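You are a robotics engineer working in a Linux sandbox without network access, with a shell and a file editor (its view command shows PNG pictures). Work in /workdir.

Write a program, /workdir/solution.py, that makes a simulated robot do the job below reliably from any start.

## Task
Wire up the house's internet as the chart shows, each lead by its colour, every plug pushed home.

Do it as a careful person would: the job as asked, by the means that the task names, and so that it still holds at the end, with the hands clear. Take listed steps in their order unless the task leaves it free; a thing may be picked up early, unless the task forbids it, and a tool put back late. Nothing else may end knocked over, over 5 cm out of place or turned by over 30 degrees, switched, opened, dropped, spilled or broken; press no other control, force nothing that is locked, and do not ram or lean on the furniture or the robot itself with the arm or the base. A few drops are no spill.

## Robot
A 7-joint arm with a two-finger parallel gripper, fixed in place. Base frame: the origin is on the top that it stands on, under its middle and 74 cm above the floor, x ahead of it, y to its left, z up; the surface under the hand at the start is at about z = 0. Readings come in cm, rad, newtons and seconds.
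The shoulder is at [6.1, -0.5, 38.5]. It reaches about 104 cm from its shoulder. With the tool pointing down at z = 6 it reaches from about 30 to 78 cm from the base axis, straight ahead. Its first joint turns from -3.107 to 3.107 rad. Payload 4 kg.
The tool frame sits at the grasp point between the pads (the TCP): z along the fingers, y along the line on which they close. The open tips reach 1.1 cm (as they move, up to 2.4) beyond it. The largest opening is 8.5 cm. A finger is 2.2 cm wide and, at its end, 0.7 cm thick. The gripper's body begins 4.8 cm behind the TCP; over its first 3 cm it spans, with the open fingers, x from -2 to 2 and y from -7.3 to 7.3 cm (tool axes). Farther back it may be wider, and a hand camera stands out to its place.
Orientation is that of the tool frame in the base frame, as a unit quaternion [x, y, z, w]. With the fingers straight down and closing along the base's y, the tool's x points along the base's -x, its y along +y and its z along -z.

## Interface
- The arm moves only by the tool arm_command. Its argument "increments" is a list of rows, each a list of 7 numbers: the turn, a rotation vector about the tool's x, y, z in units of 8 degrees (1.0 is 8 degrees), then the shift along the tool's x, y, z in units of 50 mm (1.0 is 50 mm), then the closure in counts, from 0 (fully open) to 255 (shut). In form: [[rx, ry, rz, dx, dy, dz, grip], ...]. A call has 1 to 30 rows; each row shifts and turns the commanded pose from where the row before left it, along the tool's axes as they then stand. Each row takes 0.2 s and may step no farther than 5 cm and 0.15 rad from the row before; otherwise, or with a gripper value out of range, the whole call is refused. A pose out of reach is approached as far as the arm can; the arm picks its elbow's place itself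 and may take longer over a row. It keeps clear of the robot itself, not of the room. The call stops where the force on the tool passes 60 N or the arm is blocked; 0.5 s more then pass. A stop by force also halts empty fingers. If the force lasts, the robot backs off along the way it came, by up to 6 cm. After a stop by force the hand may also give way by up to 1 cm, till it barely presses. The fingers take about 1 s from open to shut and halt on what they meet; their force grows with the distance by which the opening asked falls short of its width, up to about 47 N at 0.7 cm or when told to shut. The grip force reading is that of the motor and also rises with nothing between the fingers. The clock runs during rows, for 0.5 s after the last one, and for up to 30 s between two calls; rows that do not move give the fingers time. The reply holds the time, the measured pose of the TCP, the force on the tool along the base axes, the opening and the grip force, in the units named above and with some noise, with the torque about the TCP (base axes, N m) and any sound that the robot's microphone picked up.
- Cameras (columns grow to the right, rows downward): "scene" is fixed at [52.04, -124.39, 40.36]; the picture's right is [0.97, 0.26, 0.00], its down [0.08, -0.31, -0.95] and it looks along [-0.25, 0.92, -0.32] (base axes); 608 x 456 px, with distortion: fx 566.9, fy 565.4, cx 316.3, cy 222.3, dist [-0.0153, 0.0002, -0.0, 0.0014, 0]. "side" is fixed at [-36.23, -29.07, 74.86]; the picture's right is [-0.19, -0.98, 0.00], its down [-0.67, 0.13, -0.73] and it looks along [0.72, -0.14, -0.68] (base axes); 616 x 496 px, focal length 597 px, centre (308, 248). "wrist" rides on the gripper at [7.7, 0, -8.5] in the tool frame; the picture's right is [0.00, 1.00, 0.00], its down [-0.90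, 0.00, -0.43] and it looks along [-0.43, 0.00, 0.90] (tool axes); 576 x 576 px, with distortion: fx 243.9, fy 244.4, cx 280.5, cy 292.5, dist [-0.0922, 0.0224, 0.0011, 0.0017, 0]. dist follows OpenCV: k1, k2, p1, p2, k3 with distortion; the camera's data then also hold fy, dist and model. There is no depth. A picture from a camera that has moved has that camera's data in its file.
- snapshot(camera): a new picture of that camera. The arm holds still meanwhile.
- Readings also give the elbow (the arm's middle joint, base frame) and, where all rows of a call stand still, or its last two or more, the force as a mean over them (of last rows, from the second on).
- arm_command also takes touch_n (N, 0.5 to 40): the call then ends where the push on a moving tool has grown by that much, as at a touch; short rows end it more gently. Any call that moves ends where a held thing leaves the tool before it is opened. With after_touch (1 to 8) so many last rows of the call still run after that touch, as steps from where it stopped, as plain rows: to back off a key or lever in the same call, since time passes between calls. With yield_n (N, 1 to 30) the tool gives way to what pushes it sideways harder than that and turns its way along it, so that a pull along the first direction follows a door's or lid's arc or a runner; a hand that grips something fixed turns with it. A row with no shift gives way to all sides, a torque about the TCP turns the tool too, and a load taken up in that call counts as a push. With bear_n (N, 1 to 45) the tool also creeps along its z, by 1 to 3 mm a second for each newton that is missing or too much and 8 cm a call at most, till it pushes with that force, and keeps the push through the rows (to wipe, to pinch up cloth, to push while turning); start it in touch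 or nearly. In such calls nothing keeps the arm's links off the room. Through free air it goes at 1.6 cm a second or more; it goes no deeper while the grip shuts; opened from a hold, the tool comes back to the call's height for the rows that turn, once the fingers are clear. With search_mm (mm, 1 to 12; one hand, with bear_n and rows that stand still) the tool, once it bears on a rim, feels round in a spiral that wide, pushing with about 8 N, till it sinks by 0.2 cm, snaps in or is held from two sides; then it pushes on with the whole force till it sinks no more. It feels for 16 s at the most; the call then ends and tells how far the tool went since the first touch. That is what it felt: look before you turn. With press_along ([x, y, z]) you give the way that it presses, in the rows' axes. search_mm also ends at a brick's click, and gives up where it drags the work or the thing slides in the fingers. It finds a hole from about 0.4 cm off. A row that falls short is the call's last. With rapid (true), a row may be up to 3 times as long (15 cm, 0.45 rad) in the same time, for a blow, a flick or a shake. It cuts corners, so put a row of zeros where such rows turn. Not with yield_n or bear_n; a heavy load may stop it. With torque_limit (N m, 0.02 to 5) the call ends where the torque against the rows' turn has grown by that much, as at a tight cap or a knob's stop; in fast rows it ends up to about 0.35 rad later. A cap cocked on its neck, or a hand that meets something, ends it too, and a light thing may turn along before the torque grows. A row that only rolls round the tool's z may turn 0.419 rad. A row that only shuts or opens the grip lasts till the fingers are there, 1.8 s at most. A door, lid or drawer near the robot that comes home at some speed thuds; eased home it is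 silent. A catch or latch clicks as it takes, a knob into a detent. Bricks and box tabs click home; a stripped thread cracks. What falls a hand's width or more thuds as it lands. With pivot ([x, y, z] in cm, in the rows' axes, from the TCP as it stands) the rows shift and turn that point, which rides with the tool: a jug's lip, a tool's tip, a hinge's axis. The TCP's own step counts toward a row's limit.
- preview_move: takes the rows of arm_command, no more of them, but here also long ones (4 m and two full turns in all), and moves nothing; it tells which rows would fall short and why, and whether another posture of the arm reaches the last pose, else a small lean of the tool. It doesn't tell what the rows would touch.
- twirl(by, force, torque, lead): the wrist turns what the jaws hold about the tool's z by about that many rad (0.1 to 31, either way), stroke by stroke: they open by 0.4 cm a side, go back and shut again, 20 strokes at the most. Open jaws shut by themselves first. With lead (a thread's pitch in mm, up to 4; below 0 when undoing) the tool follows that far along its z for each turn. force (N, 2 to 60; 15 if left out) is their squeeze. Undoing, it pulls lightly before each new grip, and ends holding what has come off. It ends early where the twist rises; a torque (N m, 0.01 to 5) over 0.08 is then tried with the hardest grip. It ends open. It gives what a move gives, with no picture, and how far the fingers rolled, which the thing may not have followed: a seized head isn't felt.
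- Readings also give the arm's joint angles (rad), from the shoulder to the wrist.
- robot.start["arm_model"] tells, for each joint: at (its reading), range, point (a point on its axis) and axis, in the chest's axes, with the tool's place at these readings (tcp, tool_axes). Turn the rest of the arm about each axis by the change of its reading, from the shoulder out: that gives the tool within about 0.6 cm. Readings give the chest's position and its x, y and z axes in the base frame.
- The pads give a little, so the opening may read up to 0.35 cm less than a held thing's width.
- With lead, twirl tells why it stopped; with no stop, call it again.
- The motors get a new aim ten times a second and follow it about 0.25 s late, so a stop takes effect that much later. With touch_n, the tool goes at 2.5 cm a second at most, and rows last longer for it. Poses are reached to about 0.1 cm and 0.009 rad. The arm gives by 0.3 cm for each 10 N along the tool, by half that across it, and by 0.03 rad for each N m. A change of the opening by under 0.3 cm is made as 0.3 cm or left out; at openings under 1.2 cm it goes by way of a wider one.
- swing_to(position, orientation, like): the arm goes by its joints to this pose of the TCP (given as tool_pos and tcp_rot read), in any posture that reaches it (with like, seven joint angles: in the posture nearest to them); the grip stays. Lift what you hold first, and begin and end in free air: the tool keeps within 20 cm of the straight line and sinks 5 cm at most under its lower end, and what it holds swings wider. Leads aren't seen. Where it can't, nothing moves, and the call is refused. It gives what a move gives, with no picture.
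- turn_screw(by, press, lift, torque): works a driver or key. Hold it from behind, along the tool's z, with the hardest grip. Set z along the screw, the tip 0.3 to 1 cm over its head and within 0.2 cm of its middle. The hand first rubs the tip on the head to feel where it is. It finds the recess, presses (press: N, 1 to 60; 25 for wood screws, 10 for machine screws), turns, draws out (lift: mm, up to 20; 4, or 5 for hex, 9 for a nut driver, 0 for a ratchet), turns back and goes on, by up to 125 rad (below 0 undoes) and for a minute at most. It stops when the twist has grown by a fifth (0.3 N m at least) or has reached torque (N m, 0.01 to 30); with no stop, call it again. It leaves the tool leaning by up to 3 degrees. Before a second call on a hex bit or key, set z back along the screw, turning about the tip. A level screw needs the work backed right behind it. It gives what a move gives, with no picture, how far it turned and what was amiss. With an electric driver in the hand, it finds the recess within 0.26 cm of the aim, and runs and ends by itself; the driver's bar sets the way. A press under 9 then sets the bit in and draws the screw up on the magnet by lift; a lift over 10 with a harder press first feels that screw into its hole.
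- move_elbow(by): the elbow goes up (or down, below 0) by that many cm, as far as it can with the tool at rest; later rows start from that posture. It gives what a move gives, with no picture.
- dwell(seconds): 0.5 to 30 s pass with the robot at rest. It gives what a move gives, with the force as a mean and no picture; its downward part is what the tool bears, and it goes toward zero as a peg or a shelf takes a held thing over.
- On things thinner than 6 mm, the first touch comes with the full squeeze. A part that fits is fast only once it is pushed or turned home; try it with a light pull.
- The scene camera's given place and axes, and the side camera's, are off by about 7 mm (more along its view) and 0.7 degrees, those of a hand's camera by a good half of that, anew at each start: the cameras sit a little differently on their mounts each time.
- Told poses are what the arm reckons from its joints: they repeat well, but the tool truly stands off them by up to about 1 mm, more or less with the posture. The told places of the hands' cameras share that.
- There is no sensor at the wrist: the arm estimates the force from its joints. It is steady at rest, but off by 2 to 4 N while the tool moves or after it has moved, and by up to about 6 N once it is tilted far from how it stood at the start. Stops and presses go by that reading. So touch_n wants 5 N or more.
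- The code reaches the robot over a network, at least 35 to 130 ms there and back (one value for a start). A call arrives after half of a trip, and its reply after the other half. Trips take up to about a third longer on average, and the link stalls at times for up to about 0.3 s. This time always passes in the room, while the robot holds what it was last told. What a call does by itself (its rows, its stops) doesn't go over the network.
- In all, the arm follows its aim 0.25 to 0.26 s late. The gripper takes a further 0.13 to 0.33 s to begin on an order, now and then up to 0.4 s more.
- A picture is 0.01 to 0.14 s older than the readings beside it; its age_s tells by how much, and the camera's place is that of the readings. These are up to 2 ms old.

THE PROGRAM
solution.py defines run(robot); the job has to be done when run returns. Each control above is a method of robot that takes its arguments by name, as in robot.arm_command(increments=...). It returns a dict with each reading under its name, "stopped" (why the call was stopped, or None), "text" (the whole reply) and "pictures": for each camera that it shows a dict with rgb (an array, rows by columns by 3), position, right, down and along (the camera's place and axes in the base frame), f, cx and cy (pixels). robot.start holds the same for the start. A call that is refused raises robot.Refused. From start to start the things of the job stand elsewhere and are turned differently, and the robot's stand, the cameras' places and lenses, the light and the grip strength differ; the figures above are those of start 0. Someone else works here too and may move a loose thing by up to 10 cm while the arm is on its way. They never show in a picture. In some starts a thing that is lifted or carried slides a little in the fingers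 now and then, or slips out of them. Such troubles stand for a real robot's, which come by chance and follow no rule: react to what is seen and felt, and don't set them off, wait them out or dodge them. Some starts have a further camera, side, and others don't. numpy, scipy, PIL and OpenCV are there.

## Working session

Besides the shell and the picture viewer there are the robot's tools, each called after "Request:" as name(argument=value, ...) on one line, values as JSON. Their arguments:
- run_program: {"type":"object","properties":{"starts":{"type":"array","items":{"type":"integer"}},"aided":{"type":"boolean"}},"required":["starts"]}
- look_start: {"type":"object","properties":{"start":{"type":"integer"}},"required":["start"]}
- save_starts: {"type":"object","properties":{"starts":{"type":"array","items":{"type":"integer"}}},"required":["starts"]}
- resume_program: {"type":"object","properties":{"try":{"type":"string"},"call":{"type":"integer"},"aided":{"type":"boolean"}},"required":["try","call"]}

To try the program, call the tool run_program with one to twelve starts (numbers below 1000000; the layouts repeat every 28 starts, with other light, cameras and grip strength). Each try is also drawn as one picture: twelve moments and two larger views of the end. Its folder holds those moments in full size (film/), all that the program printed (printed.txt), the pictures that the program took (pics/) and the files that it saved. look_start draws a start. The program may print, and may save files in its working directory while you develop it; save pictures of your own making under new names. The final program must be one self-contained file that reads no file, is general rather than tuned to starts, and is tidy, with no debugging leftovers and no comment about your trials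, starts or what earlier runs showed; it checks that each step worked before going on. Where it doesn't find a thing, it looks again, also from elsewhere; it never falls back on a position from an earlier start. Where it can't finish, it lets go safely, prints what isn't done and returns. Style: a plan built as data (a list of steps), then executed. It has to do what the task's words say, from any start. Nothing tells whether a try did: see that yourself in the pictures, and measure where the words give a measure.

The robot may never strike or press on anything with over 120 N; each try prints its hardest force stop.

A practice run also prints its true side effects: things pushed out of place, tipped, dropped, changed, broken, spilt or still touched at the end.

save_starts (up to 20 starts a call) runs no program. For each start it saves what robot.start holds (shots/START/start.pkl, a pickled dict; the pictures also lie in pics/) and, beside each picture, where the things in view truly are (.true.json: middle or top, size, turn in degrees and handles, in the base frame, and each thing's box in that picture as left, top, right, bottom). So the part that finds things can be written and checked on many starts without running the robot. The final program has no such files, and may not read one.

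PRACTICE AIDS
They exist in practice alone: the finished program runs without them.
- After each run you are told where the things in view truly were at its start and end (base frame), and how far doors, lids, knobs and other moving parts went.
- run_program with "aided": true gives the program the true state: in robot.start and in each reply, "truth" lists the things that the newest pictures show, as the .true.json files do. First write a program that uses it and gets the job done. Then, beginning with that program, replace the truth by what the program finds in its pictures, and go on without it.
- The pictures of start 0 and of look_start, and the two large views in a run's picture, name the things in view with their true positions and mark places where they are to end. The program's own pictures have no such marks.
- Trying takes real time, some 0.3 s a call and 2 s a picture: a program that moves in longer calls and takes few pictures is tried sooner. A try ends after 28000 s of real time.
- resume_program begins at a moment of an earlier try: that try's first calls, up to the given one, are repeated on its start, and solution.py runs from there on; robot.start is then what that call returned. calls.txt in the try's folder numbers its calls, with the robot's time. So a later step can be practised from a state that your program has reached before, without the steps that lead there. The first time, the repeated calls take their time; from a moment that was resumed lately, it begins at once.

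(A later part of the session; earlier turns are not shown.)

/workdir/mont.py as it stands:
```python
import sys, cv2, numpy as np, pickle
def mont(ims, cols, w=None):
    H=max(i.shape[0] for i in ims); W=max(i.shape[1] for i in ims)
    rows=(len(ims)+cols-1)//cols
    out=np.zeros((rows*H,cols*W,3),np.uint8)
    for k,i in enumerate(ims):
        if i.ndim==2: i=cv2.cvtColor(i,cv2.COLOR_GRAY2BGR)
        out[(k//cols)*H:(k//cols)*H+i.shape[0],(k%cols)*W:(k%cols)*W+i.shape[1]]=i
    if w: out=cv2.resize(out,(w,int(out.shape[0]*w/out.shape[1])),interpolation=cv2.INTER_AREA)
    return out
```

```bash
cd /workdir && cat src/p5_leads.py src/p6_grips.py
```

```text
# ------------------------------------------------------------------ seeing the leads

# Tints as log(red / green) and log(blue / green) beside the table's wood.  Each is a line
# through its looks in glare, in plain light, in the table's glow and at a blurred edge.
TINTS = {"wood": [(-0.11, 0.19), (0.03, -0.07), (-0.15, -0.02)],
         "grey": [(-0.28, 0.50), (-0.24, 0.41)],
         "blue": [(-0.45, 0.72), (-0.80, 1.05)],
         "green": [(-0.55, 0.12), (-1.00, -0.08), (-0.60, -0.40), (-0.60, -0.05)],
         "red": [(0.45, 0.35), (0.90, 0.25), (0.65, 0.00)],
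         "yellow": [(-0.20, -0.38), (-0.05, -1.20), (0.02, -0.65)]}
COLOURS = [name for name in TINTS if name != "wood"]


def block(rear, front, width, height):
    return np.array([(x, y * width / 2, z * height / 2)
                     for x in (rear, front) for y in (-1, 1) for z in (-1, 1)])


def ring(x, width):
    angles = np.radians(np.arange(0, 360, 30))
    return np.c_[np.full(12, x), width / 2 * np.cos(angles), width / 2 * np.sin(angles)]


BODY_SHAPE = block(BODY_REAR, BODY_FRONT, PLUG_WIDTH - 0.06, PLUG_HEIGHT - 0.06)
NOSE_SHAPE = block(BODY_FRONT, NOSE_END, 1.17, 0.8)
BOOT_SHAPE = np.r_[ring(BODY_REAR, BOOT_WIDTH + 0.05), ring(BOOT_END, 0.66)]
STAND_SHAPE = np.array([(x, y, z) for x in (-14, 16) for y in (-13, 25) for z in (0, 10)], float)
STUB_SHAPE = np.r_[ring(BOOT_END, CABLE_WIDTH), ring(BOOT_END - 1.0, CABLE_WIDTH)]


def tint_of(view):
    red, green, blue = cv2.split(np.log(cv2.GaussianBlur(view.rgb.astype(np.float32), (0, 0), 0.6) + 6))
    return np.dstack([red - green, blue - green]), np.exp(np.maximum(red, green))


def distance_to_line(points, line):
    line, distances = np.array(line, np.float32), []
    for start, span in zip(line, np.diff(line, axis=0)):
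        share = np.clip((points - start) @ span / (span @ span), 0, 1)
        distances.append(np.linalg.norm(points - start - share[..., None] * span, axis=-1))
    return np.min(distances, axis=0)


def hull_mask(view, points):
    mask = np.zeros(view.rgb.shape[:2], np.uint8)
    ahead = points[(points - view.place) @ view.axes[:, 2] > 1.0]
    if len(ahead) > 2:
        cv2.fillConvexPoly(mask, cv2.convexHull(view.project(ahead).round().astype(np.int32)), 1)
    return mask > 0


def finger_shapes(opening):
    """Convex pieces of the two fingers, in the tool frame."""
    outline = hand_outline(opening)
    pieces = []
    for side in (-1, 1):
        own = outline[(outline[:, 1] * side > 0) & (np.abs(outline[:, 0]) < 2)]
        pad = np.array([(x, side * opening / 2, z) for x in (-1.1, 1.1) for z in (TIP, -2.0)])
        pieces.append(np.r_[own, pad])
    return pieces


class Sight:
    """A hand's picture sorted by colour."""

    def __init__(self, view, hand, opening, site):
        self.view = view
        tint, light = tint_of(view)
        if site.wood is None:
            table = site.pose.points(plane_grid(0, heading(0), heading(90), range(-25, 40), range(-25, -2)))
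            site.wood = np.nanmedian(view.sample(np.dstack([tint, light]), table, np.nan), axis=(0, 1))
        tint = tint - site.wood[:2]
        nearest = np.argmin([distance_to_line(tint, line) for line in TINTS.values()], axis=0)
        masks = {name: nearest == i for i, name in enumerate(TINTS)}
        fingers = np.any([hull_mask(view, hand.points(piece)) for piece in finger_shapes(opening)], axis=0)
        devices = np.any([hull_mask(view, shape) for shape in site.device_shapes()], axis=0)
        rim = ndimage.binary_dilation(masks["blue"], iterations=2)
        pale = devices | hull_mask(view, STAND_SHAPE) | (cv2.blur(view.rgb[..., 1], (3, 3)) > 238)
        masks["grey"] &= ~rim & ~pale & (light > 0.17 * site.wood[2])

        def soft(mask):
            return cv2.GaussianBlur(mask.astype(np.float32), (0, 0), 0.7)

        self.colour = {name: soft(masks[name] & ~fingers) for name in COLOURS}
        self.fingers, self.devices, self.pale = soft(fingers), soft(devices), soft(pale)

    def others(self, colour):
        """Where the other bright leads show."""
        return np.clip(sum(self.colour[name] for name in COLOURS if name not in (colour, "grey")), 0, 1)

    def hidden(self, colour):
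        """Where something else may lie over a lead of this colour, or look like it."""
        return np.clip(self.others(colour) + self.fingers + (self.pale if colour == "grey" else 0), 0, 1)

    def at(self, image, points, outside=0.0):
        points = np.asarray(points)
        flat = points.reshape(-1, 3)
        padded = np.resize(flat, (-(-len(flat) // 256), 256, 3))
        return self.view.sample(image, padded, outside).ravel()[:len(flat)].reshape(points.shape[:-1])


def plug_pattern(yaw, cell):
    """Weights on a patch of the table: positive where a plug with its cable shows, negative round it."""
    steps = np.arange(-round(5 / cell), round(5 / cell) + 1) * cell
    x, y, _ = np.moveaxis(plane_grid(0, heading(0), heading(90), steps, steps) @ level_frame(yaw), -1, 0)

    def share(rear, front, inner, outer):
        area = (x > rear) & (x < front) & (np.abs(y) >= inner) & (np.abs(y) < outer)
        return area / area.sum()

    pattern = (0.55 * share(BODY_REAR + 0.1, BODY_FRONT - 0.1, 0.3, 0.75)
               + 0.15 * share(BOOT_END, BODY_FRONT, 0, 0.3) + 0.3 * share(-4.4, BOOT_END, 0, 0.25)
               - 0.5 * share(-1.5, 2.5, 1.3, 2.0) - 0.4 * share(-3.6, -2.0, 0.7, 1.3)
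               - 0.3 * share(2.9, 4.0, 0, 0.8))
    return pattern.astype(np.float32)


def spot_plugs(sights, site, colour, seated):
    """Loose plugs of one colour on the table, the likeliest first: (score, pose)."""
    cell = 0.2
    along, inward = np.arange(-50, 75, cell), np.arange(-42, 9, cell)
    grid = site.pose.points(plane_grid(0.85 * UP, heading(0), heading(90), along, inward))
    shown, weight = 0.0, 1e-3
    for sight in sights:
        hidden = np.maximum(sight.hidden(colour), sight.devices)
        for plug in seated:
            hidden = np.maximum(hidden, hull_mask(sight.view, plug.points(block(-3.0, NOSE_END, 2.2, 2.0))))
        trust = (1 - sight.view.sample(hidden, grid, 1.0)) / np.linalg.norm(grid - sight.view.place, axis=2) ** 3
        shown = shown + 3e4 * trust * sight.view.sample(sight.colour[colour], grid)
        weight = weight + 3e4 * trust
    shown = (shown / weight).astype(np.float32)
    yaws = np.arange(0, 360, 10)
    scores = np.array([cv2.filter2D(shown, -1, plug_pattern(yaw, cell)) for yaw in yaws])
    best, found = scores.max(axis=0), []
    best[site.clearance(grid) < 0.5] = 0
    while len(found) < 4 and best.max() > 0.3:
        row, column = np.unravel_index(best.argmax(), best.shape)
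        frame = site.pose.frame @ level_frame(yaws[scores[:, row, column].argmax()])
        plug = Pose(np.r_[grid[row, column, :2], PLUG_HEIGHT / 2], frame)
        found.append((float(best[row, column]), plug))
        x, y, _ = np.moveaxis(plug.local(grid), -1, 0)
        best[(np.abs(x) < 3.5) & (np.abs(y) < 1.5)] = 0
    return found


def depth_inside(view, shape, pixels):
    """How many pixels deep these pixels lie in the outline of a convex shape."""
    corners = view.project(shape)
    corners = corners[cv2.convexHull(corners.astype(np.float32), returnPoints=False)[:, 0]]
    edges = np.roll(corners, -1, axis=0) - corners
    normals = np.c_[-edges[:, 1], edges[:, 0]] / (np.linalg.norm(edges, axis=1, keepdims=True) + 1e-9)
    return (pixels @ normals.T - (corners * normals).sum(axis=1)).min(axis=1)


def fit_plug(sights, colour, guess, slack):
    """The plug's pose whose outline fits the pictures, and the share of its body that shows there.

    slack tells how far it may be from the guess along and about its own axes.
    """
    slack = np.asarray(slack, float)

    def pose_of(x):
        return guess @ Pose(x[:3], Rotation.from_rotvec(np.radians(x[3:6])).as_matrix())

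    def patches_round(plug, margin):
        patches = []
        for sight in sights:
            around = plug.points(block(BOOT_END - 0.9, NOSE_END + margin, 1.6 + 2 * margin, 1.4 + margin))
            rows, columns = np.nonzero(hull_mask(sight.view, around))
            own = sight.colour[colour][rows, columns]
            metal = np.maximum(own, sight.colour["grey"][rows, columns])
            patches.append((sight.view, np.c_[columns, rows], own, metal, 1 - sight.hidden(colour)[rows, columns],
                            1 - sight.pale[rows, columns]))
        return patches

    def layers(view, plug, pixels, swell, blur):
        return [0.5 + 0.5 * np.tanh((depth_inside(view, plug.points(shape), pixels) + swell) / blur)
                for shape in (BODY_SHAPE, BOOT_SHAPE, STUB_SHAPE, NOSE_SHAPE)]

    def errors(x, patches, blur):
        plug, parts = pose_of(x), [2 * x[:6] / slack, [2 * x[6] / 0.4]]
        for view, pixels, own, metal, known, plain in patches:
            body, boot, stub, nose = layers(view, plug, pixels, x[6], blur)
            painted = np.maximum(np.maximum(body, boot), stub)
            nose = nose * (1 - painted)
            parts.append(known * (painted - own) * (1 - nose if colour == "grey" else 1))
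            parts.append(0.4 * known * plain * (painted + nose - metal))
        return np.concatenate(parts)

    x = np.zeros(7)
    for margin, blur in ((1.2, 3.0), (0.6, 1.0)):
        patches = patches_round(pose_of(x), margin)
        x = least_squares(errors, x, args=(patches, blur), x_scale=[0.1] * 3 + [2.0] * 3 + [0.5],
                          ftol=1e-4, max_nfev=25).x
    plug, shared, either = pose_of(x), 0.0, 1e-6
    for view, pixels, own, _, known, _ in patches:
        body, boot, stub, nose = layers(view, plug, pixels, x[6], 1.0)
        painted = np.maximum(np.maximum(body, boot), stub)
        known = known * (1 - nose * (1 - painted))
        shared += (known * np.minimum(painted, own)).sum()
        either += (known * np.maximum(painted, own)).sum()
    return plug, shared / either


def top_edges():
    """The edges round the upper face of the body and of the nose, in halves."""
    def halves(*corners):
        return [(start + (end - start) * a, start + (end - start) * b)
                for start, end in zip(np.array(corners), np.array(corners[1:]))
                for a, b in ((0.1, 0.5), (0.5, 0.9))]

    y, z = PLUG_WIDTH / 2 - 0.04, PLUG_HEIGHT / 2 - 0.03
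    rear, front = BODY_REAR + 0.04, BODY_FRONT - 0.03
    body = halves((rear, y, z), (front, y, z), (front, -y, z), (rear, -y, z), (rear, y, z))
    nose = halves((1.7, 0.57, 0.38), (2.5, 0.57, 0.38), (2.5, -0.57, 0.38), (1.7, -0.57, 0.38))
    return np.array(body + nose)


def sharpen_plug(sights, colour, guess, slack):
    """Refine a plug's pose on the sharp edges of its upper faces."""
    edges, slack = top_edges(), np.asarray(slack, float)
    steps = np.arange(-5, 5.01, 0.25)
    layers = [(sight, np.sqrt(sight.view.rgb.astype(np.float32)), sight.others(colour)) for sight in sights]

    def pose_of(x):
        return guess @ Pose(x[:3], Rotation.from_rotvec(np.radians(x[3:6])).as_matrix())

    def edge_marks(sight, image, covered, plug, spread):
        ends = sight.view.project(plug.points(edges))
        normals = unit(ends[:, 1] - ends[:, 0])[:, ::-1] * [1, -1]
        line = ends[:, :1] + (ends[:, 1:] - ends[:, :1]) * np.linspace(0, 1, 8)[:, None]
        grid = (line[:, :, None] + steps[:, None] * normals[:, None, None]).astype(np.float32)
        grid = grid.reshape(-1, len(steps), 2)
        profiles = cv2.remap(image, grid, None, cv2.INTER_CUBIC).reshape(len(edges), 8, len(steps), 3)
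        slope = ndimage.gaussian_filter1d(profiles.mean(axis=1), 2.0, axis=1, order=1)
        strength = np.linalg.norm(slope, axis=2) * 4
        best = np.argmax(strength * np.exp(-0.5 * (steps / spread) ** 2), axis=1)
        for _ in range(4):
            near = np.clip(best[:, None] + [-1, 0, 1], 0, len(steps) - 1)
            best = near[np.arange(len(edges)), np.take_along_axis(strength, near, 1).argmax(axis=1)]
        weights = np.clip(strength[np.arange(len(edges)), best] / 0.8, 0, 1)
        weights *= 1 - sight.at(covered, plug.points(edges.mean(axis=1)), 1.0)
        return sight.view, ends.mean(axis=1) + steps[best, None] * normals, normals, weights

    def errors(x, marks):
        middles = pose_of(x).points(edges.mean(axis=1))
        return np.concatenate([0.3 * x / slack, *[
            weights * ((view.project(middles) - pixels) * normals).sum(axis=1)
            for view, pixels, normals, weights in marks]])

    x = np.zeros(6)
    for spread in (2.5, 1.5, 1.0):
        marks = [edge_marks(*layer, pose_of(x), spread) for layer in layers]
        x = least_squares(errors, x, args=(marks,), loss="cauchy", f_scale=0.5, x_scale=slack).x
    return pose_of(x), errors(x, marks)[6:].reshape(len(sights), -1)


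# ------------------------------------------------------------------ choosing a grip

@dataclass(frozen=True, eq=False)
class Grip:
    """A way to hold a plug: the hand's pose in the plug's axes, and the jaws' widths."""
    part: str
    hand: Pose
    width: float
    opening: float
    cost: float
    inserts: bool


def make_grip(part, width, opening, forward, tip_z, pitch=0.0, roll=0.0, yaw=0.0, cost=0.0, inserts=False):
    """A grip with the fingertips so far forward and, with the plug lying flat, so high."""
    frame = hand_frame(yaw, pitch, roll)
    droop = 1.1 * abs(frame[2, 0]) + (opening / 2 + 0.7) * abs(frame[2, 1])
    rise = max(tip_z, droop + (0.12 if roll == 0 else -0.04)) - PLUG_HEIGHT / 2
    tips = np.array([forward, -rise * np.tan(np.radians(roll)) * np.cos(np.radians(yaw)), rise])
    return Grip(part, Pose(tips - TIP * frame[:, 2], frame), width, opening, cost, inserts)


def all_grips():
    grips = []
    for opening, tight in ((2.7, 0.0), (2.1, 0.1)):
        for pitch in (10, 20, 30, 38):
            for tip_z, high in ((0.4, 0.0), (0.58 + 1.1 * np.sin(np.radians(min(pitch, 20))), 0.05)):
                grips.append(make_grip("body", PLUG_WIDTH, opening, -0.45 + pitch / 150, tip_z, pitch,
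                                       cost=tight + high + ((pitch - 10) / 40) ** 2, inserts=True))
    for roll in (0, 8, -8, 14, -14, 18, -18, -21, -23, -25):
        grips.append(make_grip("boot", BOOT_WIDTH, 1.9 if abs(roll) < 10 else 1.45, -2.75, 0.4, roll=roll,
                               cost=0.4 + (roll / 35) ** 2, inserts=True))
    for yaw in (0, 180):
        for pitch in (0, 25, -20):
            lean = abs(pitch) / 100
            grips += [make_grip("body", PLUG_WIDTH, 2.2, forward, 0.7, pitch, yaw=yaw, cost=lean)
                      for forward in (-1.4, -0.3, 1.0)]
            grips.append(make_grip("nose", 1.17, 1.8, 2.5, 0.55, pitch, yaw=yaw, cost=0.3 + lean))
            grips.append(make_grip("boot", BOOT_WIDTH, 1.6, -2.8, 0.3, pitch, yaw=yaw, cost=0.2 + lean))
        grips += [make_grip("boot", BOOT_WIDTH, 1.45, -2.75, 0.4, roll=roll, yaw=yaw, cost=0.5)
                  for roll in (-25, -15, 15, 25)]
        grips.append(make_grip("cable", CABLE_WIDTH, 1.8, -4.2, 0.1, yaw=yaw, cost=0.5))
    return grips


GRIPS = all_grips()


class Clutter:
    """What close pictures from several sides show of cables and plugs round one plug."""

    def __init__(self, sights, colour, plug):
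        self.layers = []
        for sight in sights:
            own = np.any([hull_mask(sight.view, plug.points(shape)) for shape in
                          (BODY_SHAPE, BOOT_SHAPE, NOSE_SHAPE, block(-5.6, BOOT_END, 0.8, 0.8))], axis=0)
            own = ndimage.binary_dilation(own, iterations=3).astype(np.float32)
            shown = [sight.colour[name] * (1 - own if name in (colour, "grey") else 1) for name in COLOURS]
            self.layers.append((sight, shown, np.clip(sum(shown) + own + sight.fingers + sight.pale, 0, 1)))
        self.plug = plug

    def fill(self, points):
        """How surely each point lies in something: no picture sees past it, and two agree on its colour."""
        closed = np.min([sight.at(blocked, points, 1.0) for sight, _, blocked in self.layers], axis=0)
        votes = np.sum([[sight.at(image, points) for image in shown] for sight, shown, _ in self.layers], axis=0)
        return np.clip(2 * closed - 0.7, 0, 1) * np.clip(votes.max(axis=0) - 0.8, 0, 1)

    def against(self, grip):
        """About how many cables are in the way of the fingers."""
        across = np.arange(0.1, grip.opening / 2 + 0.9, 0.2)
        x, y, up = np.meshgrid(np.linspace(-1.1, 1.1, 6), np.r_[-across, across], np.arange(0.3, 5.0, 0.25))
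        points = (self.plug @ grip.hand).points(np.stack([x, y, TIP - up], -1).reshape(-1, 3))
        _, left, above = self.plug.local(points).T
        beside = np.abs(left) > grip.width / 2
        weights = np.where(above > PLUG_HEIGHT / 2 + 0.3, 0.5, beside)
        return float(weights @ self.fill(points)) / 25
```

```bash
cd /workdir && cat src/p7_job.py body.py dev_head.py
```

```text
# ------------------------------------------------------------------ doing the work

CARRY_Z = 7.0                   # of a carried plug: above the plugs and cables in place
CLEAR_Z = 15.0                  # of the TCP: above the devices
SNAG_FORCE = 12.0
PUSH_LIMIT = 52.0
ATTEMPTS = 9
OVERVIEW_STATIONS = (-24, -11, 2, 15, 28, 40)
# Directions from a plug to the camera, in the site's axes.
CLOSE_DIRECTIONS = [(0.45, -0.55, 1.0), (0.0, 0.0, 1.0), (-0.45, -0.55, 1.0)]


class Electrician:
    """Finds plugs, takes them up and pushes them home."""

    def __init__(self, robot):
        self.robot = robot
        self.arm = Arm(robot)
        self.site = None
        self.seated = {}        # socket: colour
        self.held = None        # the plug's pose in the tool frame
        self.last_seen = {}     # colour: place along the row
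        self.overviews = []
        self.tried = []

    # -- moving and looking

    def route(self, goal, floor):
        """Poses that lead to a goal, straight if that is clear and else over the top."""
        start = self.arm.pose
        direct = [drawn_in(pose) for pose in between(start, goal, 3.0)]
        if all(self.site.admits(pose, self.arm.width, 0.1, floor) for pose in direct):
            return [drawn_in(pose) for pose in between(start, goal, 12.0)]
        up, over = (pose.at_height(max(pose.place[2], CLEAR_Z)) for pose in (start, goal))
        return [drawn_in(pose) for pose in (up, *between(up, over, 12.0), goal)]

    def travel(self, goal):
        self.arm.move(*self.route(goal, 5.0))

    def sight(self):
        return Sight(self.arm.look(), self.arm.pose, self.arm.width, self.site)

    def sight_from(self, poses):
        """A picture from the first of these poses that the arm can get to, or None."""
        poses = [pose for pose in poses if self.site.admits(pose, 3.0, 0.8, 5.5) and within_reach(pose, 0.8)]
        for pose in poses[:6]:
            if self.arm.can_follow(*self.route(pose, 5.0)):
                self.travel(pose)
                return self.sight()
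        return None

    def overview(self, along, inward=-13.0):
        target = self.site.pose.points([along, inward, 0])
        return self.sight_from(camera_pose(target, self.site.yaw + yaw, 3, roll, 35, 14)
                               for roll in (0, -15, 15, -30, -40) for yaw in (0, -25))

    def close_sights(self, place):
        """Pictures of a place from the left, from above and from the right."""
        poses = [camera_pose(place, self.site.yaw + yaw, pitch, roll, distance, aside)
                 for distance in (19, 22) for yaw in (0, -30, 30, -60) for pitch in (5, 20, 35)
                 for roll in (0, -12, 12, -25, 25, -40) for aside in (5, 18, 30)]
        cameras = np.array([pose.points(CAMERA) for pose in poses]) - place
        effort = (np.linalg.norm(cameras, axis=1)
                  + [angle_between(pose.frame, hand_frame(self.site.yaw, 5)) / 8 for pose in poses])
        sights = []
        for direction in unit(np.array(CLOSE_DIRECTIONS)) @ self.site.pose.frame.T:
            cost = effort + np.degrees(np.arccos(np.clip(unit(cameras) @ direction, -1, 1)))
            for sight in sights:
                cost += 200 * (unit(cameras) @ unit(sight.view.place - place) > np.cos(np.radians(20)))
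            sights += filter(None, [self.sight_from(poses[i] for i in np.argsort(cost) if cost[i] < 150)])
        return sights

    # -- finding plugs

    def spot(self, colour, count):
        """The loose plugs of a colour, roughly; it looks from more places till it has them all."""
        stations = sorted(OVERVIEW_STATIONS, key=lambda along: abs(along - self.last_seen.get(colour, 0)))
        seated = [self.site.seat(socket) for socket in self.seated]
        self.overviews, found = [], []
        for along, inward in [(along, inward) for inward in (-13, -26) for along in stations]:
            self.overviews += filter(None, [self.overview(along, inward)])
            if len(self.overviews) >= 2:
                found = spot_plugs(self.overviews, self.site, colour, seated)
                if sum(score > 0.7 for score, _ in found) >= count:
                    return [plug for _, plug in found[:count]]
                if len(self.overviews) >= 5 and sum(score > 0.62 for score, _ in found) >= count:
                    break
        if not found:
            raise Trouble(f"no loose {colour} plug is to be seen")
        return [plug for _, plug in found[:count]]

    def examine(self, colour, rough):
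        """A plug's exact pose, and the clutter round it."""
        sights = self.close_sights(rough.place)
        if len(sights) < 2:
            raise Trouble(f"the {colour} plug cannot be seen from near")
        slack = (2.0, 2.0, 1.0, 25, 15, 30)
        plug, share = fit_plug(sights, colour, rough, slack)
        if share < 0.75:
            others = [rough @ Pose(np.zeros(3), level_frame(180)), rough.shifted(1.5 * UP)]
            plug, share = max([(plug, share), *(fit_plug(sights, colour, guess, slack) for guess in others)],
                              key=lambda fit: fit[1])
        if share < 0.6:
            raise Trouble(f"the {colour} plug is not where it was seen")
        plug, misses = sharpen_plug(sights, colour, plug, (0.4, 0.4, 0.4, 12, 6, 4))
        yaw, pitch, roll = Rotation.from_matrix(plug.frame).as_euler("ZYX", degrees=True)
        note("examine", colour=colour, place=plug.place, frame=plug.frame, n=len(sights))  # DEV
        log("  plug", self.site.pose.local(plug.place), np.array([wrap(yaw - self.site.yaw), pitch, roll]), "q", share, "res", np.median(np.abs(misses)), len(sights), vs_truth(self, colour, plug))  # DEV
        if plug.place[2] < PLUG_HEIGHT / 2 + 0.12 and abs(pitch) < 2.5 and abs(roll) < 7:
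            plug = Pose(np.r_[plug.place[:2], PLUG_HEIGHT / 2], level_frame(yaw))
        return plug, Clutter(sights, colour, plug)

    # -- taking a plug

    def fits_socket(self, grip, socket):
        seat = self.site.seat(socket)
        return grip.inserts and all(self.site.admits(plug @ grip.hand, grip.width + 0.6) for plug in
                                    (seat, seat.shifted(3.5 * UP - 2.0 * seat.frame[:, 0])))

    def choose_grip(self, plug, clutter, socket):
        """The best grip on a plug as it lies, and whether it serves to push the plug in."""
        options = []
        for grip in GRIPS:
            if self.site.admits(plug @ grip.hand, grip.opening):
                in_way, serves = clutter.against(grip), self.fits_socket(grip, socket)
                cost = grip.cost + 2.5 * in_way + (0 if serves else 1.6)
                cost += sum(0.6 if earlier is grip else 0.15 * (earlier.part == grip.part) for earlier in self.tried)
                options.append((cost, grip, serves, in_way))
        for cost, grip, serves, in_way in sorted(options, key=lambda option: option[0])[:12]:
            hand = plug @ grip.hand
            way = self.route(hand.shifted(-5.5 * hand.frame[:, 2]), 5.0) + [hand]
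            if serves:
                way += self.carry_route(hand, self.site.seat(socket) @ grip.hand)
            if self.arm.can_follow(*way):
                log("  grip", GRIPS.index(grip), grip.part, "serves" if serves else "SHIFT", "cost", cost, "in way", in_way)  # DEV
                return grip, serves
        raise Trouble("the plug lies out of the hand's reach")

    def take(self, colour, plug, grip):
        """Close the fingers on a plug; whether they hold it as meant."""
        arm, hand = self.arm, plug @ grip.hand
        arm.grip = grip_for(grip.opening)
        self.tried.append(grip)
        self.travel(drawn_in(hand.shifted(-5.5 * hand.frame[:, 2])))
        arm.move(drawn_in(hand.shifted(-5.5 * hand.frame[:, 2])), within=0.08)
        found, share = fit_plug([self.sight()], colour, plug, (1.0, 1.0, 0.01, 1, 1, 10))
        if share < 0.5 or np.linalg.norm(found.place - plug.place) > 0.6:
            raise Trouble(f"the {colour} plug has been moved")
        arm.aim = arm.pose
        if not arm.steer(hand, step=0.5, touch_n=10) and np.linalg.norm(arm.pose.place - hand.place) > 0.25:
            raise Trouble("the fingers met something on their way down")
        arm.set_jaws(SHUT)
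        if arm.width < 0.2:
            raise Trouble("the fingers closed on nothing")
        self.held = grip.hand.inverse() if grip.part == "body" else arm.pose.inverse() @ plug
        log("  took", arm.width, "err", plug.local(arm.pose.place) - grip.hand.place, "F", arm.force)  # DEV
        return abs(arm.width - grip.width) < 0.1

    def carry_route(self, start, goal):
        """Up, back from the devices, across, and forward to above a goal."""
        lift = start.place[2] + CARRY_Z - PLUG_HEIGHT / 2
        inward = self.site.pose.frame[:, 1]

        def backed(hand):
            return hand.at_height(lift).shifted(-max(0.0, self.site.pose.local(hand.place)[1] + 7.0) * inward)

        over = goal.at_height(lift).shifted(-2.0 * inward)
        return [drawn_in(pose) for pose in (backed(start), *between(backed(start), backed(over), 8.0), over)]

    def carry(self, *goals, within=0.5):
        width = self.arm.width
        self.arm.move(*goals, step=1.5, within=within, touch_n=SNAG_FORCE)
        if self.arm.width < width - 0.3:
            raise Trouble("the plug slipped out of the fingers")

    def let_go(self):
        """Open the fingers a little and draw them off."""
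        arm = self.arm
        arm.steer(arm.pose, step=1.0)
        arm.set_jaws(grip_for(max(arm.width + 0.7, 1.6)))
        self.held = None
        away = arm.pose.shifted(-2.5 * arm.pose.frame[:, 2])
        arm.move(drawn_in(away), drawn_in(away.at_height(max(away.place[2], 11.0))), step=1.5, within=1.0)

    # -- moving a plug to a better place

    def free_spot(self, colour, plug, grip, socket):
        """A pose on the table, near a plug, with nothing round it and in easy reach."""
        site = self.site
        anchors = [site.seat(other).place for other, name in self.seated.items() if name == colour]
        patch = plane_grid(0, heading(0), heading(90), np.arange(-4, 2.6, 0.4), np.arange(-2.6, 2.7, 0.4))
        along, inward, _ = site.pose.local(plug.place)
        spots = [Pose(site.pose.points([along + step, depth, PLUG_HEIGHT / 2]), level_frame(site.yaw + yaw))
                 for step in np.arange(-24, 24.1, 1.5) for depth in np.arange(-21, -5.4, 1.5) for yaw in (-25, 0, 25)]
        points = np.array([spot.points(patch.reshape(-1, 3)) for spot in spots])
        busy = np.max([np.min([sight.at(np.clip(sight.others(colour) + sight.colour["grey"] * (colour != "grey")
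                                                + sight.fingers, 0, 1), points + z * UP, 1.0)
                               for sight in self.overviews], axis=0) for z in (-0.4, 0.3, 1.0, 1.7, 2.4)], axis=0)
        costs = [12 * share + 0.05 * np.linalg.norm(spot.place - plug.place) + angle_between(spot.frame, plug.frame) / 200
                 + 0.01 * np.linalg.norm(spot.place - site.seat(socket).place)
                 + sum(0.2 * max(0, np.linalg.norm(spot.place - anchor) - 24) for anchor in anchors)
                 for share, spot in zip(busy.mean(axis=1), spots)]
        final = [other for other in GRIPS if self.fits_socket(other, socket)]
        for i in np.argsort(costs):
            if (site.admits(spots[i] @ grip.hand, grip.opening, 0.5) and within_reach(spots[i] @ grip.hand, 1.0)
                    and any(site.admits(spots[i] @ other.hand, other.opening, 0.5)
                            and within_reach(spots[i] @ other.hand, 2.0) for other in final)):
                log("  spot", site.pose.local(spots[i].place), wrap(yaw_of(spots[i].frame[:, 0]) - site.yaw), "busy", busy[i].mean())  # DEV
                return spots[i]
        raise Trouble("there is no free place for the plug")

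    def lower(self, hand):
        """Let a held plug down till it rests, and let go."""
        self.arm.aim = self.arm.pose
        self.arm.steer(drawn_in(hand.shifted(0.1 * UP)), step=0.5, touch_n=7)
        self.let_go()

    def shift(self, colour, plug, grip, socket):
        goal = self.free_spot(colour, plug, grip, socket) @ grip.hand
        self.carry(*self.carry_route(self.arm.pose, goal.shifted(2.0 * self.site.pose.frame[:, 1])))
        self.lower(goal)

    def recover(self):
        """After trouble: put down what is held, and lift the hand clear."""
        arm = self.arm
        arm.steer(arm.pose, step=1.0)
        if self.held is not None and arm.width > 0.2:
            plug = arm.pose @ self.held
            back = -max(0.0, self.site.pose.local(plug.place)[1] + 6.5) * self.site.pose.frame[:, 1]
            arm.steer(drawn_in(arm.pose.shifted(back)), step=0.5, touch_n=30)
            self.lower(arm.pose.shifted((PLUG_HEIGHT / 2 - plug.place[2]) * UP))
        else:
            self.let_go()

    # -- pushing a plug home

    def push(self, touch, inward):
        """Push straight on, step by step; whether the plug went home."""
        arm = self.arm
        while True:
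            arm.steer(arm.aim.shifted(0.6 * inward), step=0.2)
            depth, force = (arm.pose.place - touch.place) @ inward, -arm.force @ inward
            log("   push", (arm.pose.place - touch.place) @ self.site.pose.frame, arm.force @ self.site.pose.frame, arm.width)  # DEV
            if "snap" in arm.text:
                return True
            if depth > 2.4 or (force > 18 and depth < 0.55):
                return False
            if arm.stopped or force > PUSH_LIMIT:
                return depth > 1.25

    def feel_in(self, touch, inward):
        """Feel round for the socket's mouth; whether the plug went home."""
        arm = self.arm
        arm.steer(arm.pose.shifted(-0.5 * inward), step=0.5)
        arm.read(self.robot.arm_command(increments=[[0, 0, 0, 0, 0, 0, SHUT]] * 3, bear_n=20, search_mm=4,
                                        press_along=(inward @ arm.pose.frame).tolist()))
        arm.aim = arm.pose
        log("   felt", (arm.pose.place - touch.place) @ self.site.pose.frame)  # DEV
        return "snap" in arm.text or ((arm.pose.place - touch.place) @ inward > 0.45 and self.push(touch, inward))

    def insert(self, colour, socket):
        arm, seat = self.arm, self.site.seat(socket)
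        inward = seat.frame[:, 0]
        dev_held(self, colour, "grasp")  # DEV
        home = seat @ self.held.inverse()
        self.carry(*self.carry_route(arm.pose, home), within=0.1)
        dev_held(self, colour, "over")  # DEV
        touch = home.shifted((BODY_FRONT - NOSE_END) * inward)
        self.carry(touch.shifted(-0.6 * inward), within=0.04)
        dev_held(self, colour, "front")  # DEV
        arm.steer(touch.shifted(0.4 * inward), step=0.2)
        if not (self.push(touch, inward) or self.feel_in(touch, inward)):
            raise Trouble(f"the {colour} plug does not go in")
        self.seated[socket] = colour
        self.let_go()

    # -- the steps of the plan

    def survey(self):
        self.site = survey(self.robot, self.arm)
        note("site", **fr_state(self.site, self.arm))  # DEV
        self.arm.grip = grip_for(2.7)
        sights = list(filter(None, (self.overview(along) for along in (28, 6, -16))))
        for colour in COLOURS:
            places = [plug.place for _, plug in spot_plugs(sights, self.site, colour, [])[:2]]
            if places:
                self.last_seen[colour] = self.site.pose.local(np.mean(places, axis=0))[0]

    def pick_end(self, plugs, sockets):
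        """Which loose plug goes to which socket next: uncrossed, and the longer way first."""
        def along(pose):
            return self.site.pose.local(pose.place)[0]

        pairs = zip(sorted(plugs, key=along), sorted(sockets, key=lambda socket: along(self.site.seat(socket))))
        return sorted(pairs, key=lambda pair: -abs(along(pair[0]) - along(self.site.seat(pair[1]))))

    def connect_one(self, colour, sockets, failures):
        ends = self.pick_end(self.spot(colour, len(sockets)), sockets)
        rough, socket = ends[failures // 2 % len(ends)]
        log(colour, socket, "t", self.robot.last["t"], "snap", len(_REC["snaps"]))  # DEV
        self.last_seen[colour] = self.site.pose.local(rough.place)[0]
        plug, clutter = self.examine(colour, rough)
        grip, serves = self.choose_grip(plug, clutter, socket)
        if self.take(colour, plug, grip) and serves:
            self.insert(colour, socket)
        else:
            self.shift(colour, plug, grip, socket)

    def connect(self, colour, *sockets):
        """Plug a lead into both of its sockets."""
        failures = 0
        while failures < ATTEMPTS:
            empty = [socket for socket in sockets if socket not in self.seated]
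            if not empty:
                return
            try:
                self.connect_one(colour, empty, failures)
            except Trouble as trouble:
                print(f"{colour} lead: {trouble}")
                log("  TROUBLE", trouble)  # DEV
                self.recover()
            if all(socket not in self.seated for socket in empty):
                failures += 1
            else:
                failures, self.tried = 0, []
                self.last_seen[colour] = np.mean([self.site.pose.local(self.site.seat(s).place)[0] for s in sockets]
                                                 + [self.last_seen[colour]])


WIRING = [("grey", ("router", "4"), ("rooms", "106")), ("blue", ("router", "1"), ("rooms", "102")),
          ("red", ("router", "3"), ("rooms", "101")), ("green", ("router", "2"), ("rooms", "104")),
          ("yellow", ("modem", "LAN"), ("router", "WAN"))]
def run(robot):
    robot = Spy(robot)
    job = Electrician(robot)
    try:
        job.survey()
        for w in WIRING: job.connect(*w)
        job.overview(5)
    except Trouble as e:
        log('FATAL', e)
    except Exception:
        import traceback; log(traceback.format_exc())
    log('END seated', len(job.seated), 't', robot.last['t'], 'snaps', len(_REC['snaps']))
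    dump()
# ---- development harness
import pickle as _pk, time as _tm
_LOG = open('log.txt', 'w'); _REC = {'snaps': [], 'notes': []}
def log(*a):
    _LOG.write(' '.join(str(np.round(x, 2).tolist()) if isinstance(x, (np.ndarray, float, np.floating)) else str(x) for x in a) + '\n'); _LOG.flush()
def note(kind, **kw):
    _REC['notes'].append(dict(kind=kind, snap=len(_REC['snaps']), **kw))
_KEYS = ('t','tool_pos','tcp_rot','force','mean force','wrist_torque','width','finger_force','joint angles','elbow','chest position','chest axes',"joints allow a turn about the tool's z of")
class Spy:
    def __init__(s, r, drop_side=False):
        s._r = r; s.start = dict(r.start); s.Refused = r.Refused; s.truth = r.start.get('truth'); s.n = 0; s.last = r.start
        if drop_side: s.start['pictures'] = {k: v for k, v in r.start['pictures'].items() if k != 'side'}
    def __getattr__(s, name):
        f = getattr(s._r, name)
        def g(**kw):
            s.n += 1
            rep = f(**kw)
            if name == 'snapshot':
                s.truth = rep.get('truth')
                _REC['snaps'].append(dict(call=s.n, truth=s.truth, cam=kw['camera'], tool=(s.last['tool_pos'], s.last['tcp_rot']), width=s.last['width'], pic={k: v for k, v in rep['pictures'][kw['camera']].items() if k != 'rgb'}))
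            elif name != 'preview_move':
                s.last = rep
                ex = [l[:170] for l in rep['text'].split('\n') if l.split(':')[0] not in _KEYS]
                if ex or rep['stopped']: log('    [%d %s t=%.0f]' % (s.n, name, rep['t']), (rep['stopped'] or '')[:90], ex)
            return rep
        return g
def dump(): _pk.dump(_REC, open('rec.pkl', 'wb'))
def fr_state(site, arm): return dict(fronts={k: (f.foot, f.yaw) for k, f in site.fronts.items()}, mount=arm.mount)

def vs_truth(job, colour, plug):
    ts = [t for t in (job.robot.truth or []) if t['name'] == colour + ' plug']
    if not ts: return ''
    t = min(ts, key=lambda t: np.linalg.norm(t['centre'] - plug.place))
    return 'TRUE d=%s yaw%+.0f tilt%d z%s' % (np.round(plug.local(t['centre']), 2).tolist(), (t['yaw'] + 90 - yaw_of(plug.frame[:, 0]) + 90) % 180 - 90, t['tilt'], t['foot_top_z'])
def dev_held(job, colour, tag):
    job.arm.look(); p = job.arm.pose @ job.held
    note('held', colour=colour, tag=tag, place=p.place, frame=p.frame)
    log('   held', tag, vs_truth(job, colour, p))
```

```bash
cd /workdir && cat src/p2_row.py ds.py show.py last.sh t_h.py; ls runs; ls runs/013_start0 | head -20
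```

```text
# ------------------------------------------------------------------ finding the devices

@dataclass
class Front:
    """Where a device stands: the foot of its front's middle, and the way a plug goes in."""
    box: Box
    foot: np.ndarray
    yaw: float
    match: float = 0.0

    @property
    def inward(self):
        return heading(self.yaw)

    @property
    def right(self):
        return heading(self.yaw - 90)

    def socket(self, label):
        return self.foot + self.box.sockets[label] * self.right + SOCKET_Z * UP


def front_drawing(box, cell):
    """The lettering and the sockets on a device's front, in cells of this size."""
    fine = 0.025
    sheet = np.zeros((round((box.height - 1.0) / fine), round((box.width - 0.6) / fine)), np.float32)

    def stamp(shape, place, z, width, height):
        w, h = round(width / fine), round(height / fine)
        x = round(sheet.shape[1] / 2 + (place - width / 2) / fine)
        y = round((box.height - 0.4 - z - height / 2) / fine)
        sheet[y:y + h, x:x + w] = cv2.resize(shape, (w, h), interpolation=cv2.INTER_AREA)

    def lettering(text):
        page = np.zeros((120, 100 * len(text)), np.uint8)
        cv2.putText(page, text, (10, 100), cv2.FONT_HERSHEY_SIMPLEX, 3, 1, 12)
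        x, y, w, h = cv2.boundingRect(page)
        return page[y:y + h, x:x + w].astype(np.float32)

    stamp(lettering(box.title[0]), box.title[1], box.title[2], 4.7, 0.85)
    for label, place in box.sockets.items():
        stamp(lettering(label), place, 5.12, 0.87 * len(label), 1.2 if label.isdigit() else 0.88)
        opening = np.ones((42, 58), np.float32)
        if box.dark:
            opening[3:-3, 3:-3] = -0.1
            stamp(0.5 * opening, place, SOCKET_Z, 1.46, 1.06)
        else:
            stamp(opening, place, SOCKET_Z, 1.35, 0.97)
    sheet = cv2.resize(sheet, None, fx=fine / cell, fy=fine / cell, interpolation=cv2.INTER_AREA)
    return cv2.GaussianBlur(sheet if box.dark else -sheet, (0, 0), 0.9)


def match_front(view, guess, reach, swing, cell):
    """The place near a guess at which the device's front best fits the picture."""
    box = guess.box
    drawing = front_drawing(box, cell)
    grey = view.rgb.astype(np.float32).mean(2)
    slack = round(reach / cell)
    columns = (np.arange(drawing.shape[1] + 2 * slack) - (drawing.shape[1] - 1) / 2 - slack) * cell
    rows = (np.arange(drawing.shape[0]) + 0.5) * cell

    def local_detail(image):
        return image - cv2.GaussianBlur(image, (0, 0), 1.0 / cell)

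    drawing = local_detail(drawing)
    best = Front(box, guess.foot, guess.yaw, -1.0)
    for yaw in guess.yaw + np.linspace(-swing, swing, 5 if swing else 1):
        for depth in np.arange(-reach, reach + 1e-6, 1.5 * cell):
            trial = Front(box, guess.foot + depth * guess.inward, yaw)
            if (trial.foot - view.place) @ trial.inward < 3:
                continue
            grid = plane_grid(trial.foot + (box.height - 0.4) * UP, trial.right, -UP, columns, rows)
            seen = local_detail(view.sample(grey, grid, float(grey.mean())))
            trial.match, x, _ = peak(cv2.matchTemplate(seen, drawing, cv2.TM_CCOEFF_NORMED))
            if trial.match > best.match:
                trial.foot = trial.foot + (x - slack) * cell * trial.right
                best = trial
    return best


def row_guesses(view, count=5):
    """Places within reach where a dark box stands between two pale ones: (foot, yaw)."""
    size = 220
    cells = np.arange(size) - size / 2
    red, _, blue = cv2.split(cv2.GaussianBlur(view.rgb.astype(np.float32), (0, 0), 1.0) + 1)
    bright = np.percentile(red, 75)
    dark = np.clip((0.6 - red / bright) / 0.2, 0, 1)
    bluish = blue / red
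    timber = np.percentile(bluish, 20)
    pale = (1 - dark) * np.clip((bluish / timber - 1.25) / 0.3, 0, 1)
    wood = (1 - dark) * (1 - pale)

    def footprint(image, heights):
        return np.min([view.sample(image, plane_grid(z * UP, heading(0), heading(90), cells, cells))
                       for z in heights], axis=0)

    dark, pale = footprint(dark, (1.5, 4.0, 6.5)), footprint(pale, (1.5, 4.0, 6.5))
    wood = footprint(wood, (0.0,))
    distance = np.hypot(cells[None, :], cells[:, None])
    in_reach = ((distance > 25) & (distance < 80)).astype(np.float32)
    found = []
    for yaw in range(0, 360, 4):
        grid = (plane_grid(0, heading(yaw - 90), heading(yaw), cells, cells) + size / 2).astype(np.float32)

        def filled(image, width, depth):
            return cv2.blur(cv2.remap(image, grid[..., 0], grid[..., 1], cv2.INTER_LINEAR), (width, depth))

        score = in_reach * np.roll(filled(wood, 56, 8), 10, axis=0)
        for box in BOXES.values():
            fill = filled(dark if box.dark else pale, round(box.width) - 2, 5)
            score = score * (0.05 + np.roll(fill, -round(box.place), axis=1))
        best, x, y = peak(score)
        middle = (x - size / 2) * heading(yaw - 90) + (y - size / 2) * heading(yaw)
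        found.append((best, middle - BOX_DEPTH / 2 * heading(yaw), float(yaw)))
    kept = []
    for _, foot, yaw in sorted(found, key=lambda item: -item[0]):
        if all(abs(wrap(yaw - other)) > 7 or np.linalg.norm(foot - place) > 6 for place, other in kept):
            kept.append((foot, yaw))
    return kept[:count]


def row_at(foot, yaw):
    return {name: Front(box, foot + box.place * heading(yaw - 90), yaw) for name, box in BOXES.items()}


def match_row(view, foot, yaw, reach=5.0, swing=6.0):
    """The router's foot and yaw that fit a picture best near a guess, or None."""
    fronts = [match_front(view, front, reach, swing, 0.2) for front in row_at(foot, yaw).values()]
    fronts = [front for front in fronts if front.match > 0.48]
    if len(fronts) < 2:
        return None
    span = fronts[-1].box.place - fronts[0].box.place
    if abs(np.linalg.norm(fronts[-1].foot - fronts[0].foot) - span) > 2.0:
        return None
    right = unit(fronts[-1].foot - fronts[0].foot)
    return np.mean([front.foot - front.box.place * right for front in fronts], axis=0), yaw_of(right) + 90


def find_row(view):
    for foot, yaw in row_guesses(view):
        found = match_row(view, foot, yaw)
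        if found:
            return found
    return None


def socket_drawing(dark, cell):
    def rectangle(width, height):
        across = np.clip((width / 2 - np.abs(np.arange(-38, 39) * cell)) / cell + 0.5, 0, 1)
        down = np.clip((height / 2 - np.abs(np.arange(-33, 34) * cell)) / cell + 0.5, 0, 1)
        return np.outer(down, across).astype(np.float32)

    drawing = rectangle(1.46, 1.08) - 1.2 * rectangle(1.3, 0.92) if dark else -rectangle(1.35, 0.97)
    return cv2.GaussianBlur(drawing, (0, 0), 1.6)


def sight_sockets(view, front, reach):
    """The empty sockets that a close picture shows: label to place on the device's front."""
    cell = 0.025
    drawing = socket_drawing(front.box.dark, cell)
    grey = view.rgb.astype(np.float32).mean(2)
    slack = round(reach / cell)
    columns, rows = ((np.arange(n + 2 * slack) - (n - 1) / 2 - slack) * cell for n in drawing.shape[::-1])
    seen = {}
    for label in front.box.sockets:
        socket = front.socket(label)
        sight = socket - view.place
        pixel = view.project(socket)
        if (np.linalg.norm(sight) > 28 or unit(sight) @ front.inward < 0.4
                or not np.all((pixel > 25) & (pixel < np.array(grey.shape[::-1]) - 25))):
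            continue
        patch = view.sample(grey, plane_grid(socket, front.right, -UP, columns, rows))
        match, x, y = peak(cv2.matchTemplate(patch, drawing, cv2.TM_CCOEFF_NORMED))
        if match > (0.55 if front.box.dark else 0.9) and 0 < min(x, y) and max(x, y) < 2 * slack:
            seen[label] = socket + (x - slack) * cell * front.right - (y - slack) * cell * UP
    return seen


def adjust(views, fronts, mount, reach):
    """Fit the devices' places and the hand camera's mounting to the sockets in many views."""
    sightings = [(view, name, label, view.remount(mount).project(place))
                 for view in views for name, front in fronts.items()
                 for label, place in sight_sockets(view.remount(mount), front, reach).items()]

    def unpack(x):
        return {name: Front(front.box, np.array([x[7 + 3 * i], x[8 + 3 * i], x[6]]), x[9 + 3 * i])
                for i, (name, front) in enumerate(fronts.items())}

    def errors(x):
        row = unpack(x)
        for view in views:
            view.remount(x[:6])
        line = yaw_of(row["rooms"].foot - row["modem"].foot) + 90
        misses = [view.project(row[name].socket(label)) - pixel for view, name, label, pixel in sightings]
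        beliefs = [x[:3] / 0.4, x[3:6] / 0.008, [x[6] / 0.05],
                   [wrap(front.yaw - line) / 0.15 for front in row.values()],
                   *[(row[name].foot - front.foot)[:2] / 3.0 for name, front in fronts.items()]]
        return np.concatenate([*misses, 0.3 * np.concatenate(beliefs)])

    start = np.r_[mount, 0.0, np.ravel([[*front.foot[:2], front.yaw] for front in fronts.values()])]
    fit = least_squares(errors, start, loss="soft_l1", f_scale=0.4, x_scale="jac")
    misses = np.linalg.norm(errors(fit.x)[:2 * len(sightings)].reshape(-1, 2), axis=1)
    counts = {name: sum(miss < 1.0 for miss, item in zip(misses, sightings) if item[1] == name)
              for name in fronts}
    return unpack(fit.x), fit.x[:6], counts


import pickle,glob,os,sys,json,time
from mont import mont
exec(''.join(open(f).read() for f in sorted(glob.glob('src/p[0-9]*.py'))))
class Run:
    def __init__(s,d):
        s.d=d=sorted(glob.glob('runs/'+d))[-1] if not d.startswith('runs') else d
        s.rec=pickle.load(open(d+'/rec.pkl','rb')); s.notes=s.rec['notes']; s.snaps=s.rec['snaps']
        s.files=[f for f in sorted(glob.glob(d+'/pics/*.png'),key=lambda f:int(os.path.basename(f).split('_')[0])) if not os.path.basename(f).startswith('000')]
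        st=[n for n in s.notes if n['kind']=='site']
        s.mount=np.zeros(6)
        if st:
            s.mount=st[0]['mount']; s.site=Site({k:Front(BOXES[k],*v) for k,v in st[0]['fronts'].items()})
    def view(s,i):
        p=dict(s.snaps[i]['pic']); p['rgb']=cv2.imread(s.files[i])[:,:,::-1].copy(); return View(p).remount(s.mount)
    def of(s,kind): return [n for n in s.notes if n['kind']==kind]
def crop(v,c,r=45,z=2,img=None):
    x,y=np.round(v.project(c)).astype(int); im=v.rgb[:,:,::-1] if img is None else img
    im=cv2.copyMakeBorder(np.ascontiguousarray(im),300,300,300,300,0)
    return cv2.resize(im[y+300-r:y+300+r,x+300-r:x+300+r],None,fx=z,fy=z,interpolation=cv2.INTER_CUBIC)
def label(im,t): cv2.putText(im,str(t),(3,14),0,.5,(255,0,255),1); return im
def _sight(r,i):
    s=r.snaps[i]; hand=Pose(np.array(s['tool'][0],float),Rotation.from_quat(s['tool'][1]).as_matrix())
    return Sight(r.view(i),hand,s['width'],r.site)
Run.sight=_sight
PAL={'yellow':(0,220,240),'green':(0,200,0),'red':(0,0,255),'blue':(255,80,0),'grey':(200,200,200)}
def painted(s):
    im=sum(s.colour[c][...,None]*np.array(PAL[c]) for c in COLOURS)+s.fingers[...,None]*np.array([60,0,60])+s.devices[...,None]*np.array([0,40,40])
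    return np.clip(im,0,255).astype(np.uint8)
def outline(im,v,plug,col=(255,0,255),z=1,o=(0,0)):
    for sh in (BODY_SHAPE,BOOT_SHAPE,NOSE_SHAPE):
        p=((v.project(plug.points(sh))-o+.5)*z-.5); cv2.polylines(im,[cv2.convexHull((p*16).astype(np.int32))],True,col,1,cv2.LINE_AA,4)
    return im
def cropfit(v,plug,r=42,z=2,img=None):
    o=np.round(v.project(plug.place))-r
    return outline(crop(v,plug.place,r,z,img),v,plug,z=z,o=o)
def ypr(p): return np.round(Rotation.from_matrix(p.frame).as_euler('ZYX',degrees=True),1)
# usage: show.py run "idx list" [zoom] [cols] [crop x0,y0,x1,y1]
from ds import *
r=Run(sys.argv[1]); z=float(sys.argv[3]) if len(sys.argv)>3 else .65; cols=int(sys.argv[4]) if len(sys.argv)>4 else 4
x0,y0,x1,y1=eval(sys.argv[5]) if len(sys.argv)>5 else (0,0,576,420)
ims=[label(cv2.resize(np.ascontiguousarray(r.view(i%len(r.snaps)).rgb[y0:y1,x0:x1,::-1]),None,fx=z,fy=z,interpolation=cv2.INTER_AREA if z<1 else cv2.INTER_CUBIC),i) for i in eval(sys.argv[2])]
cv2.imwrite('tmp/a.png',mont(ims,cols))
d=$(ls -d runs/*/ | sort | tail -1); echo $d; cut -c1-${1:-200} $d/log.txt
from ds import *
ims=[[],[],[]]
for d,keep in (('013_start0',(0,2,4,6,8,9)),('013_start12',(0,1,6,8))):
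    r=Run(d); H=r.of('held'); G=[]
    for n in H:
        if n['tag']=='grasp': G.append([])
        G[-1].append(n)
    G=[g for g in G if len(g)==3]
    for k in keep:
        if k>=len(G): continue
        for i,n in enumerate(G[k]):
            v=r.view(n['snap']-1); p=Pose(n['place'],n['frame']); o=np.round(v.project(p.place)).astype(int)-[25,62]
            im=cv2.resize(np.ascontiguousarray(v.rgb[o[1]:o[1]+110,o[0]:o[0]+50,::-1]),None,fx=3,fy=3,interpolation=cv2.INTER_CUBIC)
            for e in top_edges():
                q=((v.project(p.points(e))-o+.5)*3-.5).astype(int); cv2.circle(im,tuple(q[0]),1,(255,0,255),-1)
            ims[i].append(label(im,n['snap']-1))
cv2.imwrite('tmp/a.png',mont(ims[0]+ims[1]+ims[2],len(ims[0])))
003_start0
004_start0
005_start0
006_start0
007_start0
008_start0
009_start0
010_start15
010_start25
011_start11
011_start12
011_start23
011_start27
011_start31
011_start6
012_start23
013_start0
013_start12
calls.txt
film
film.png
log.txt
pics
printed.txt
rec.pkl
solution.py
```

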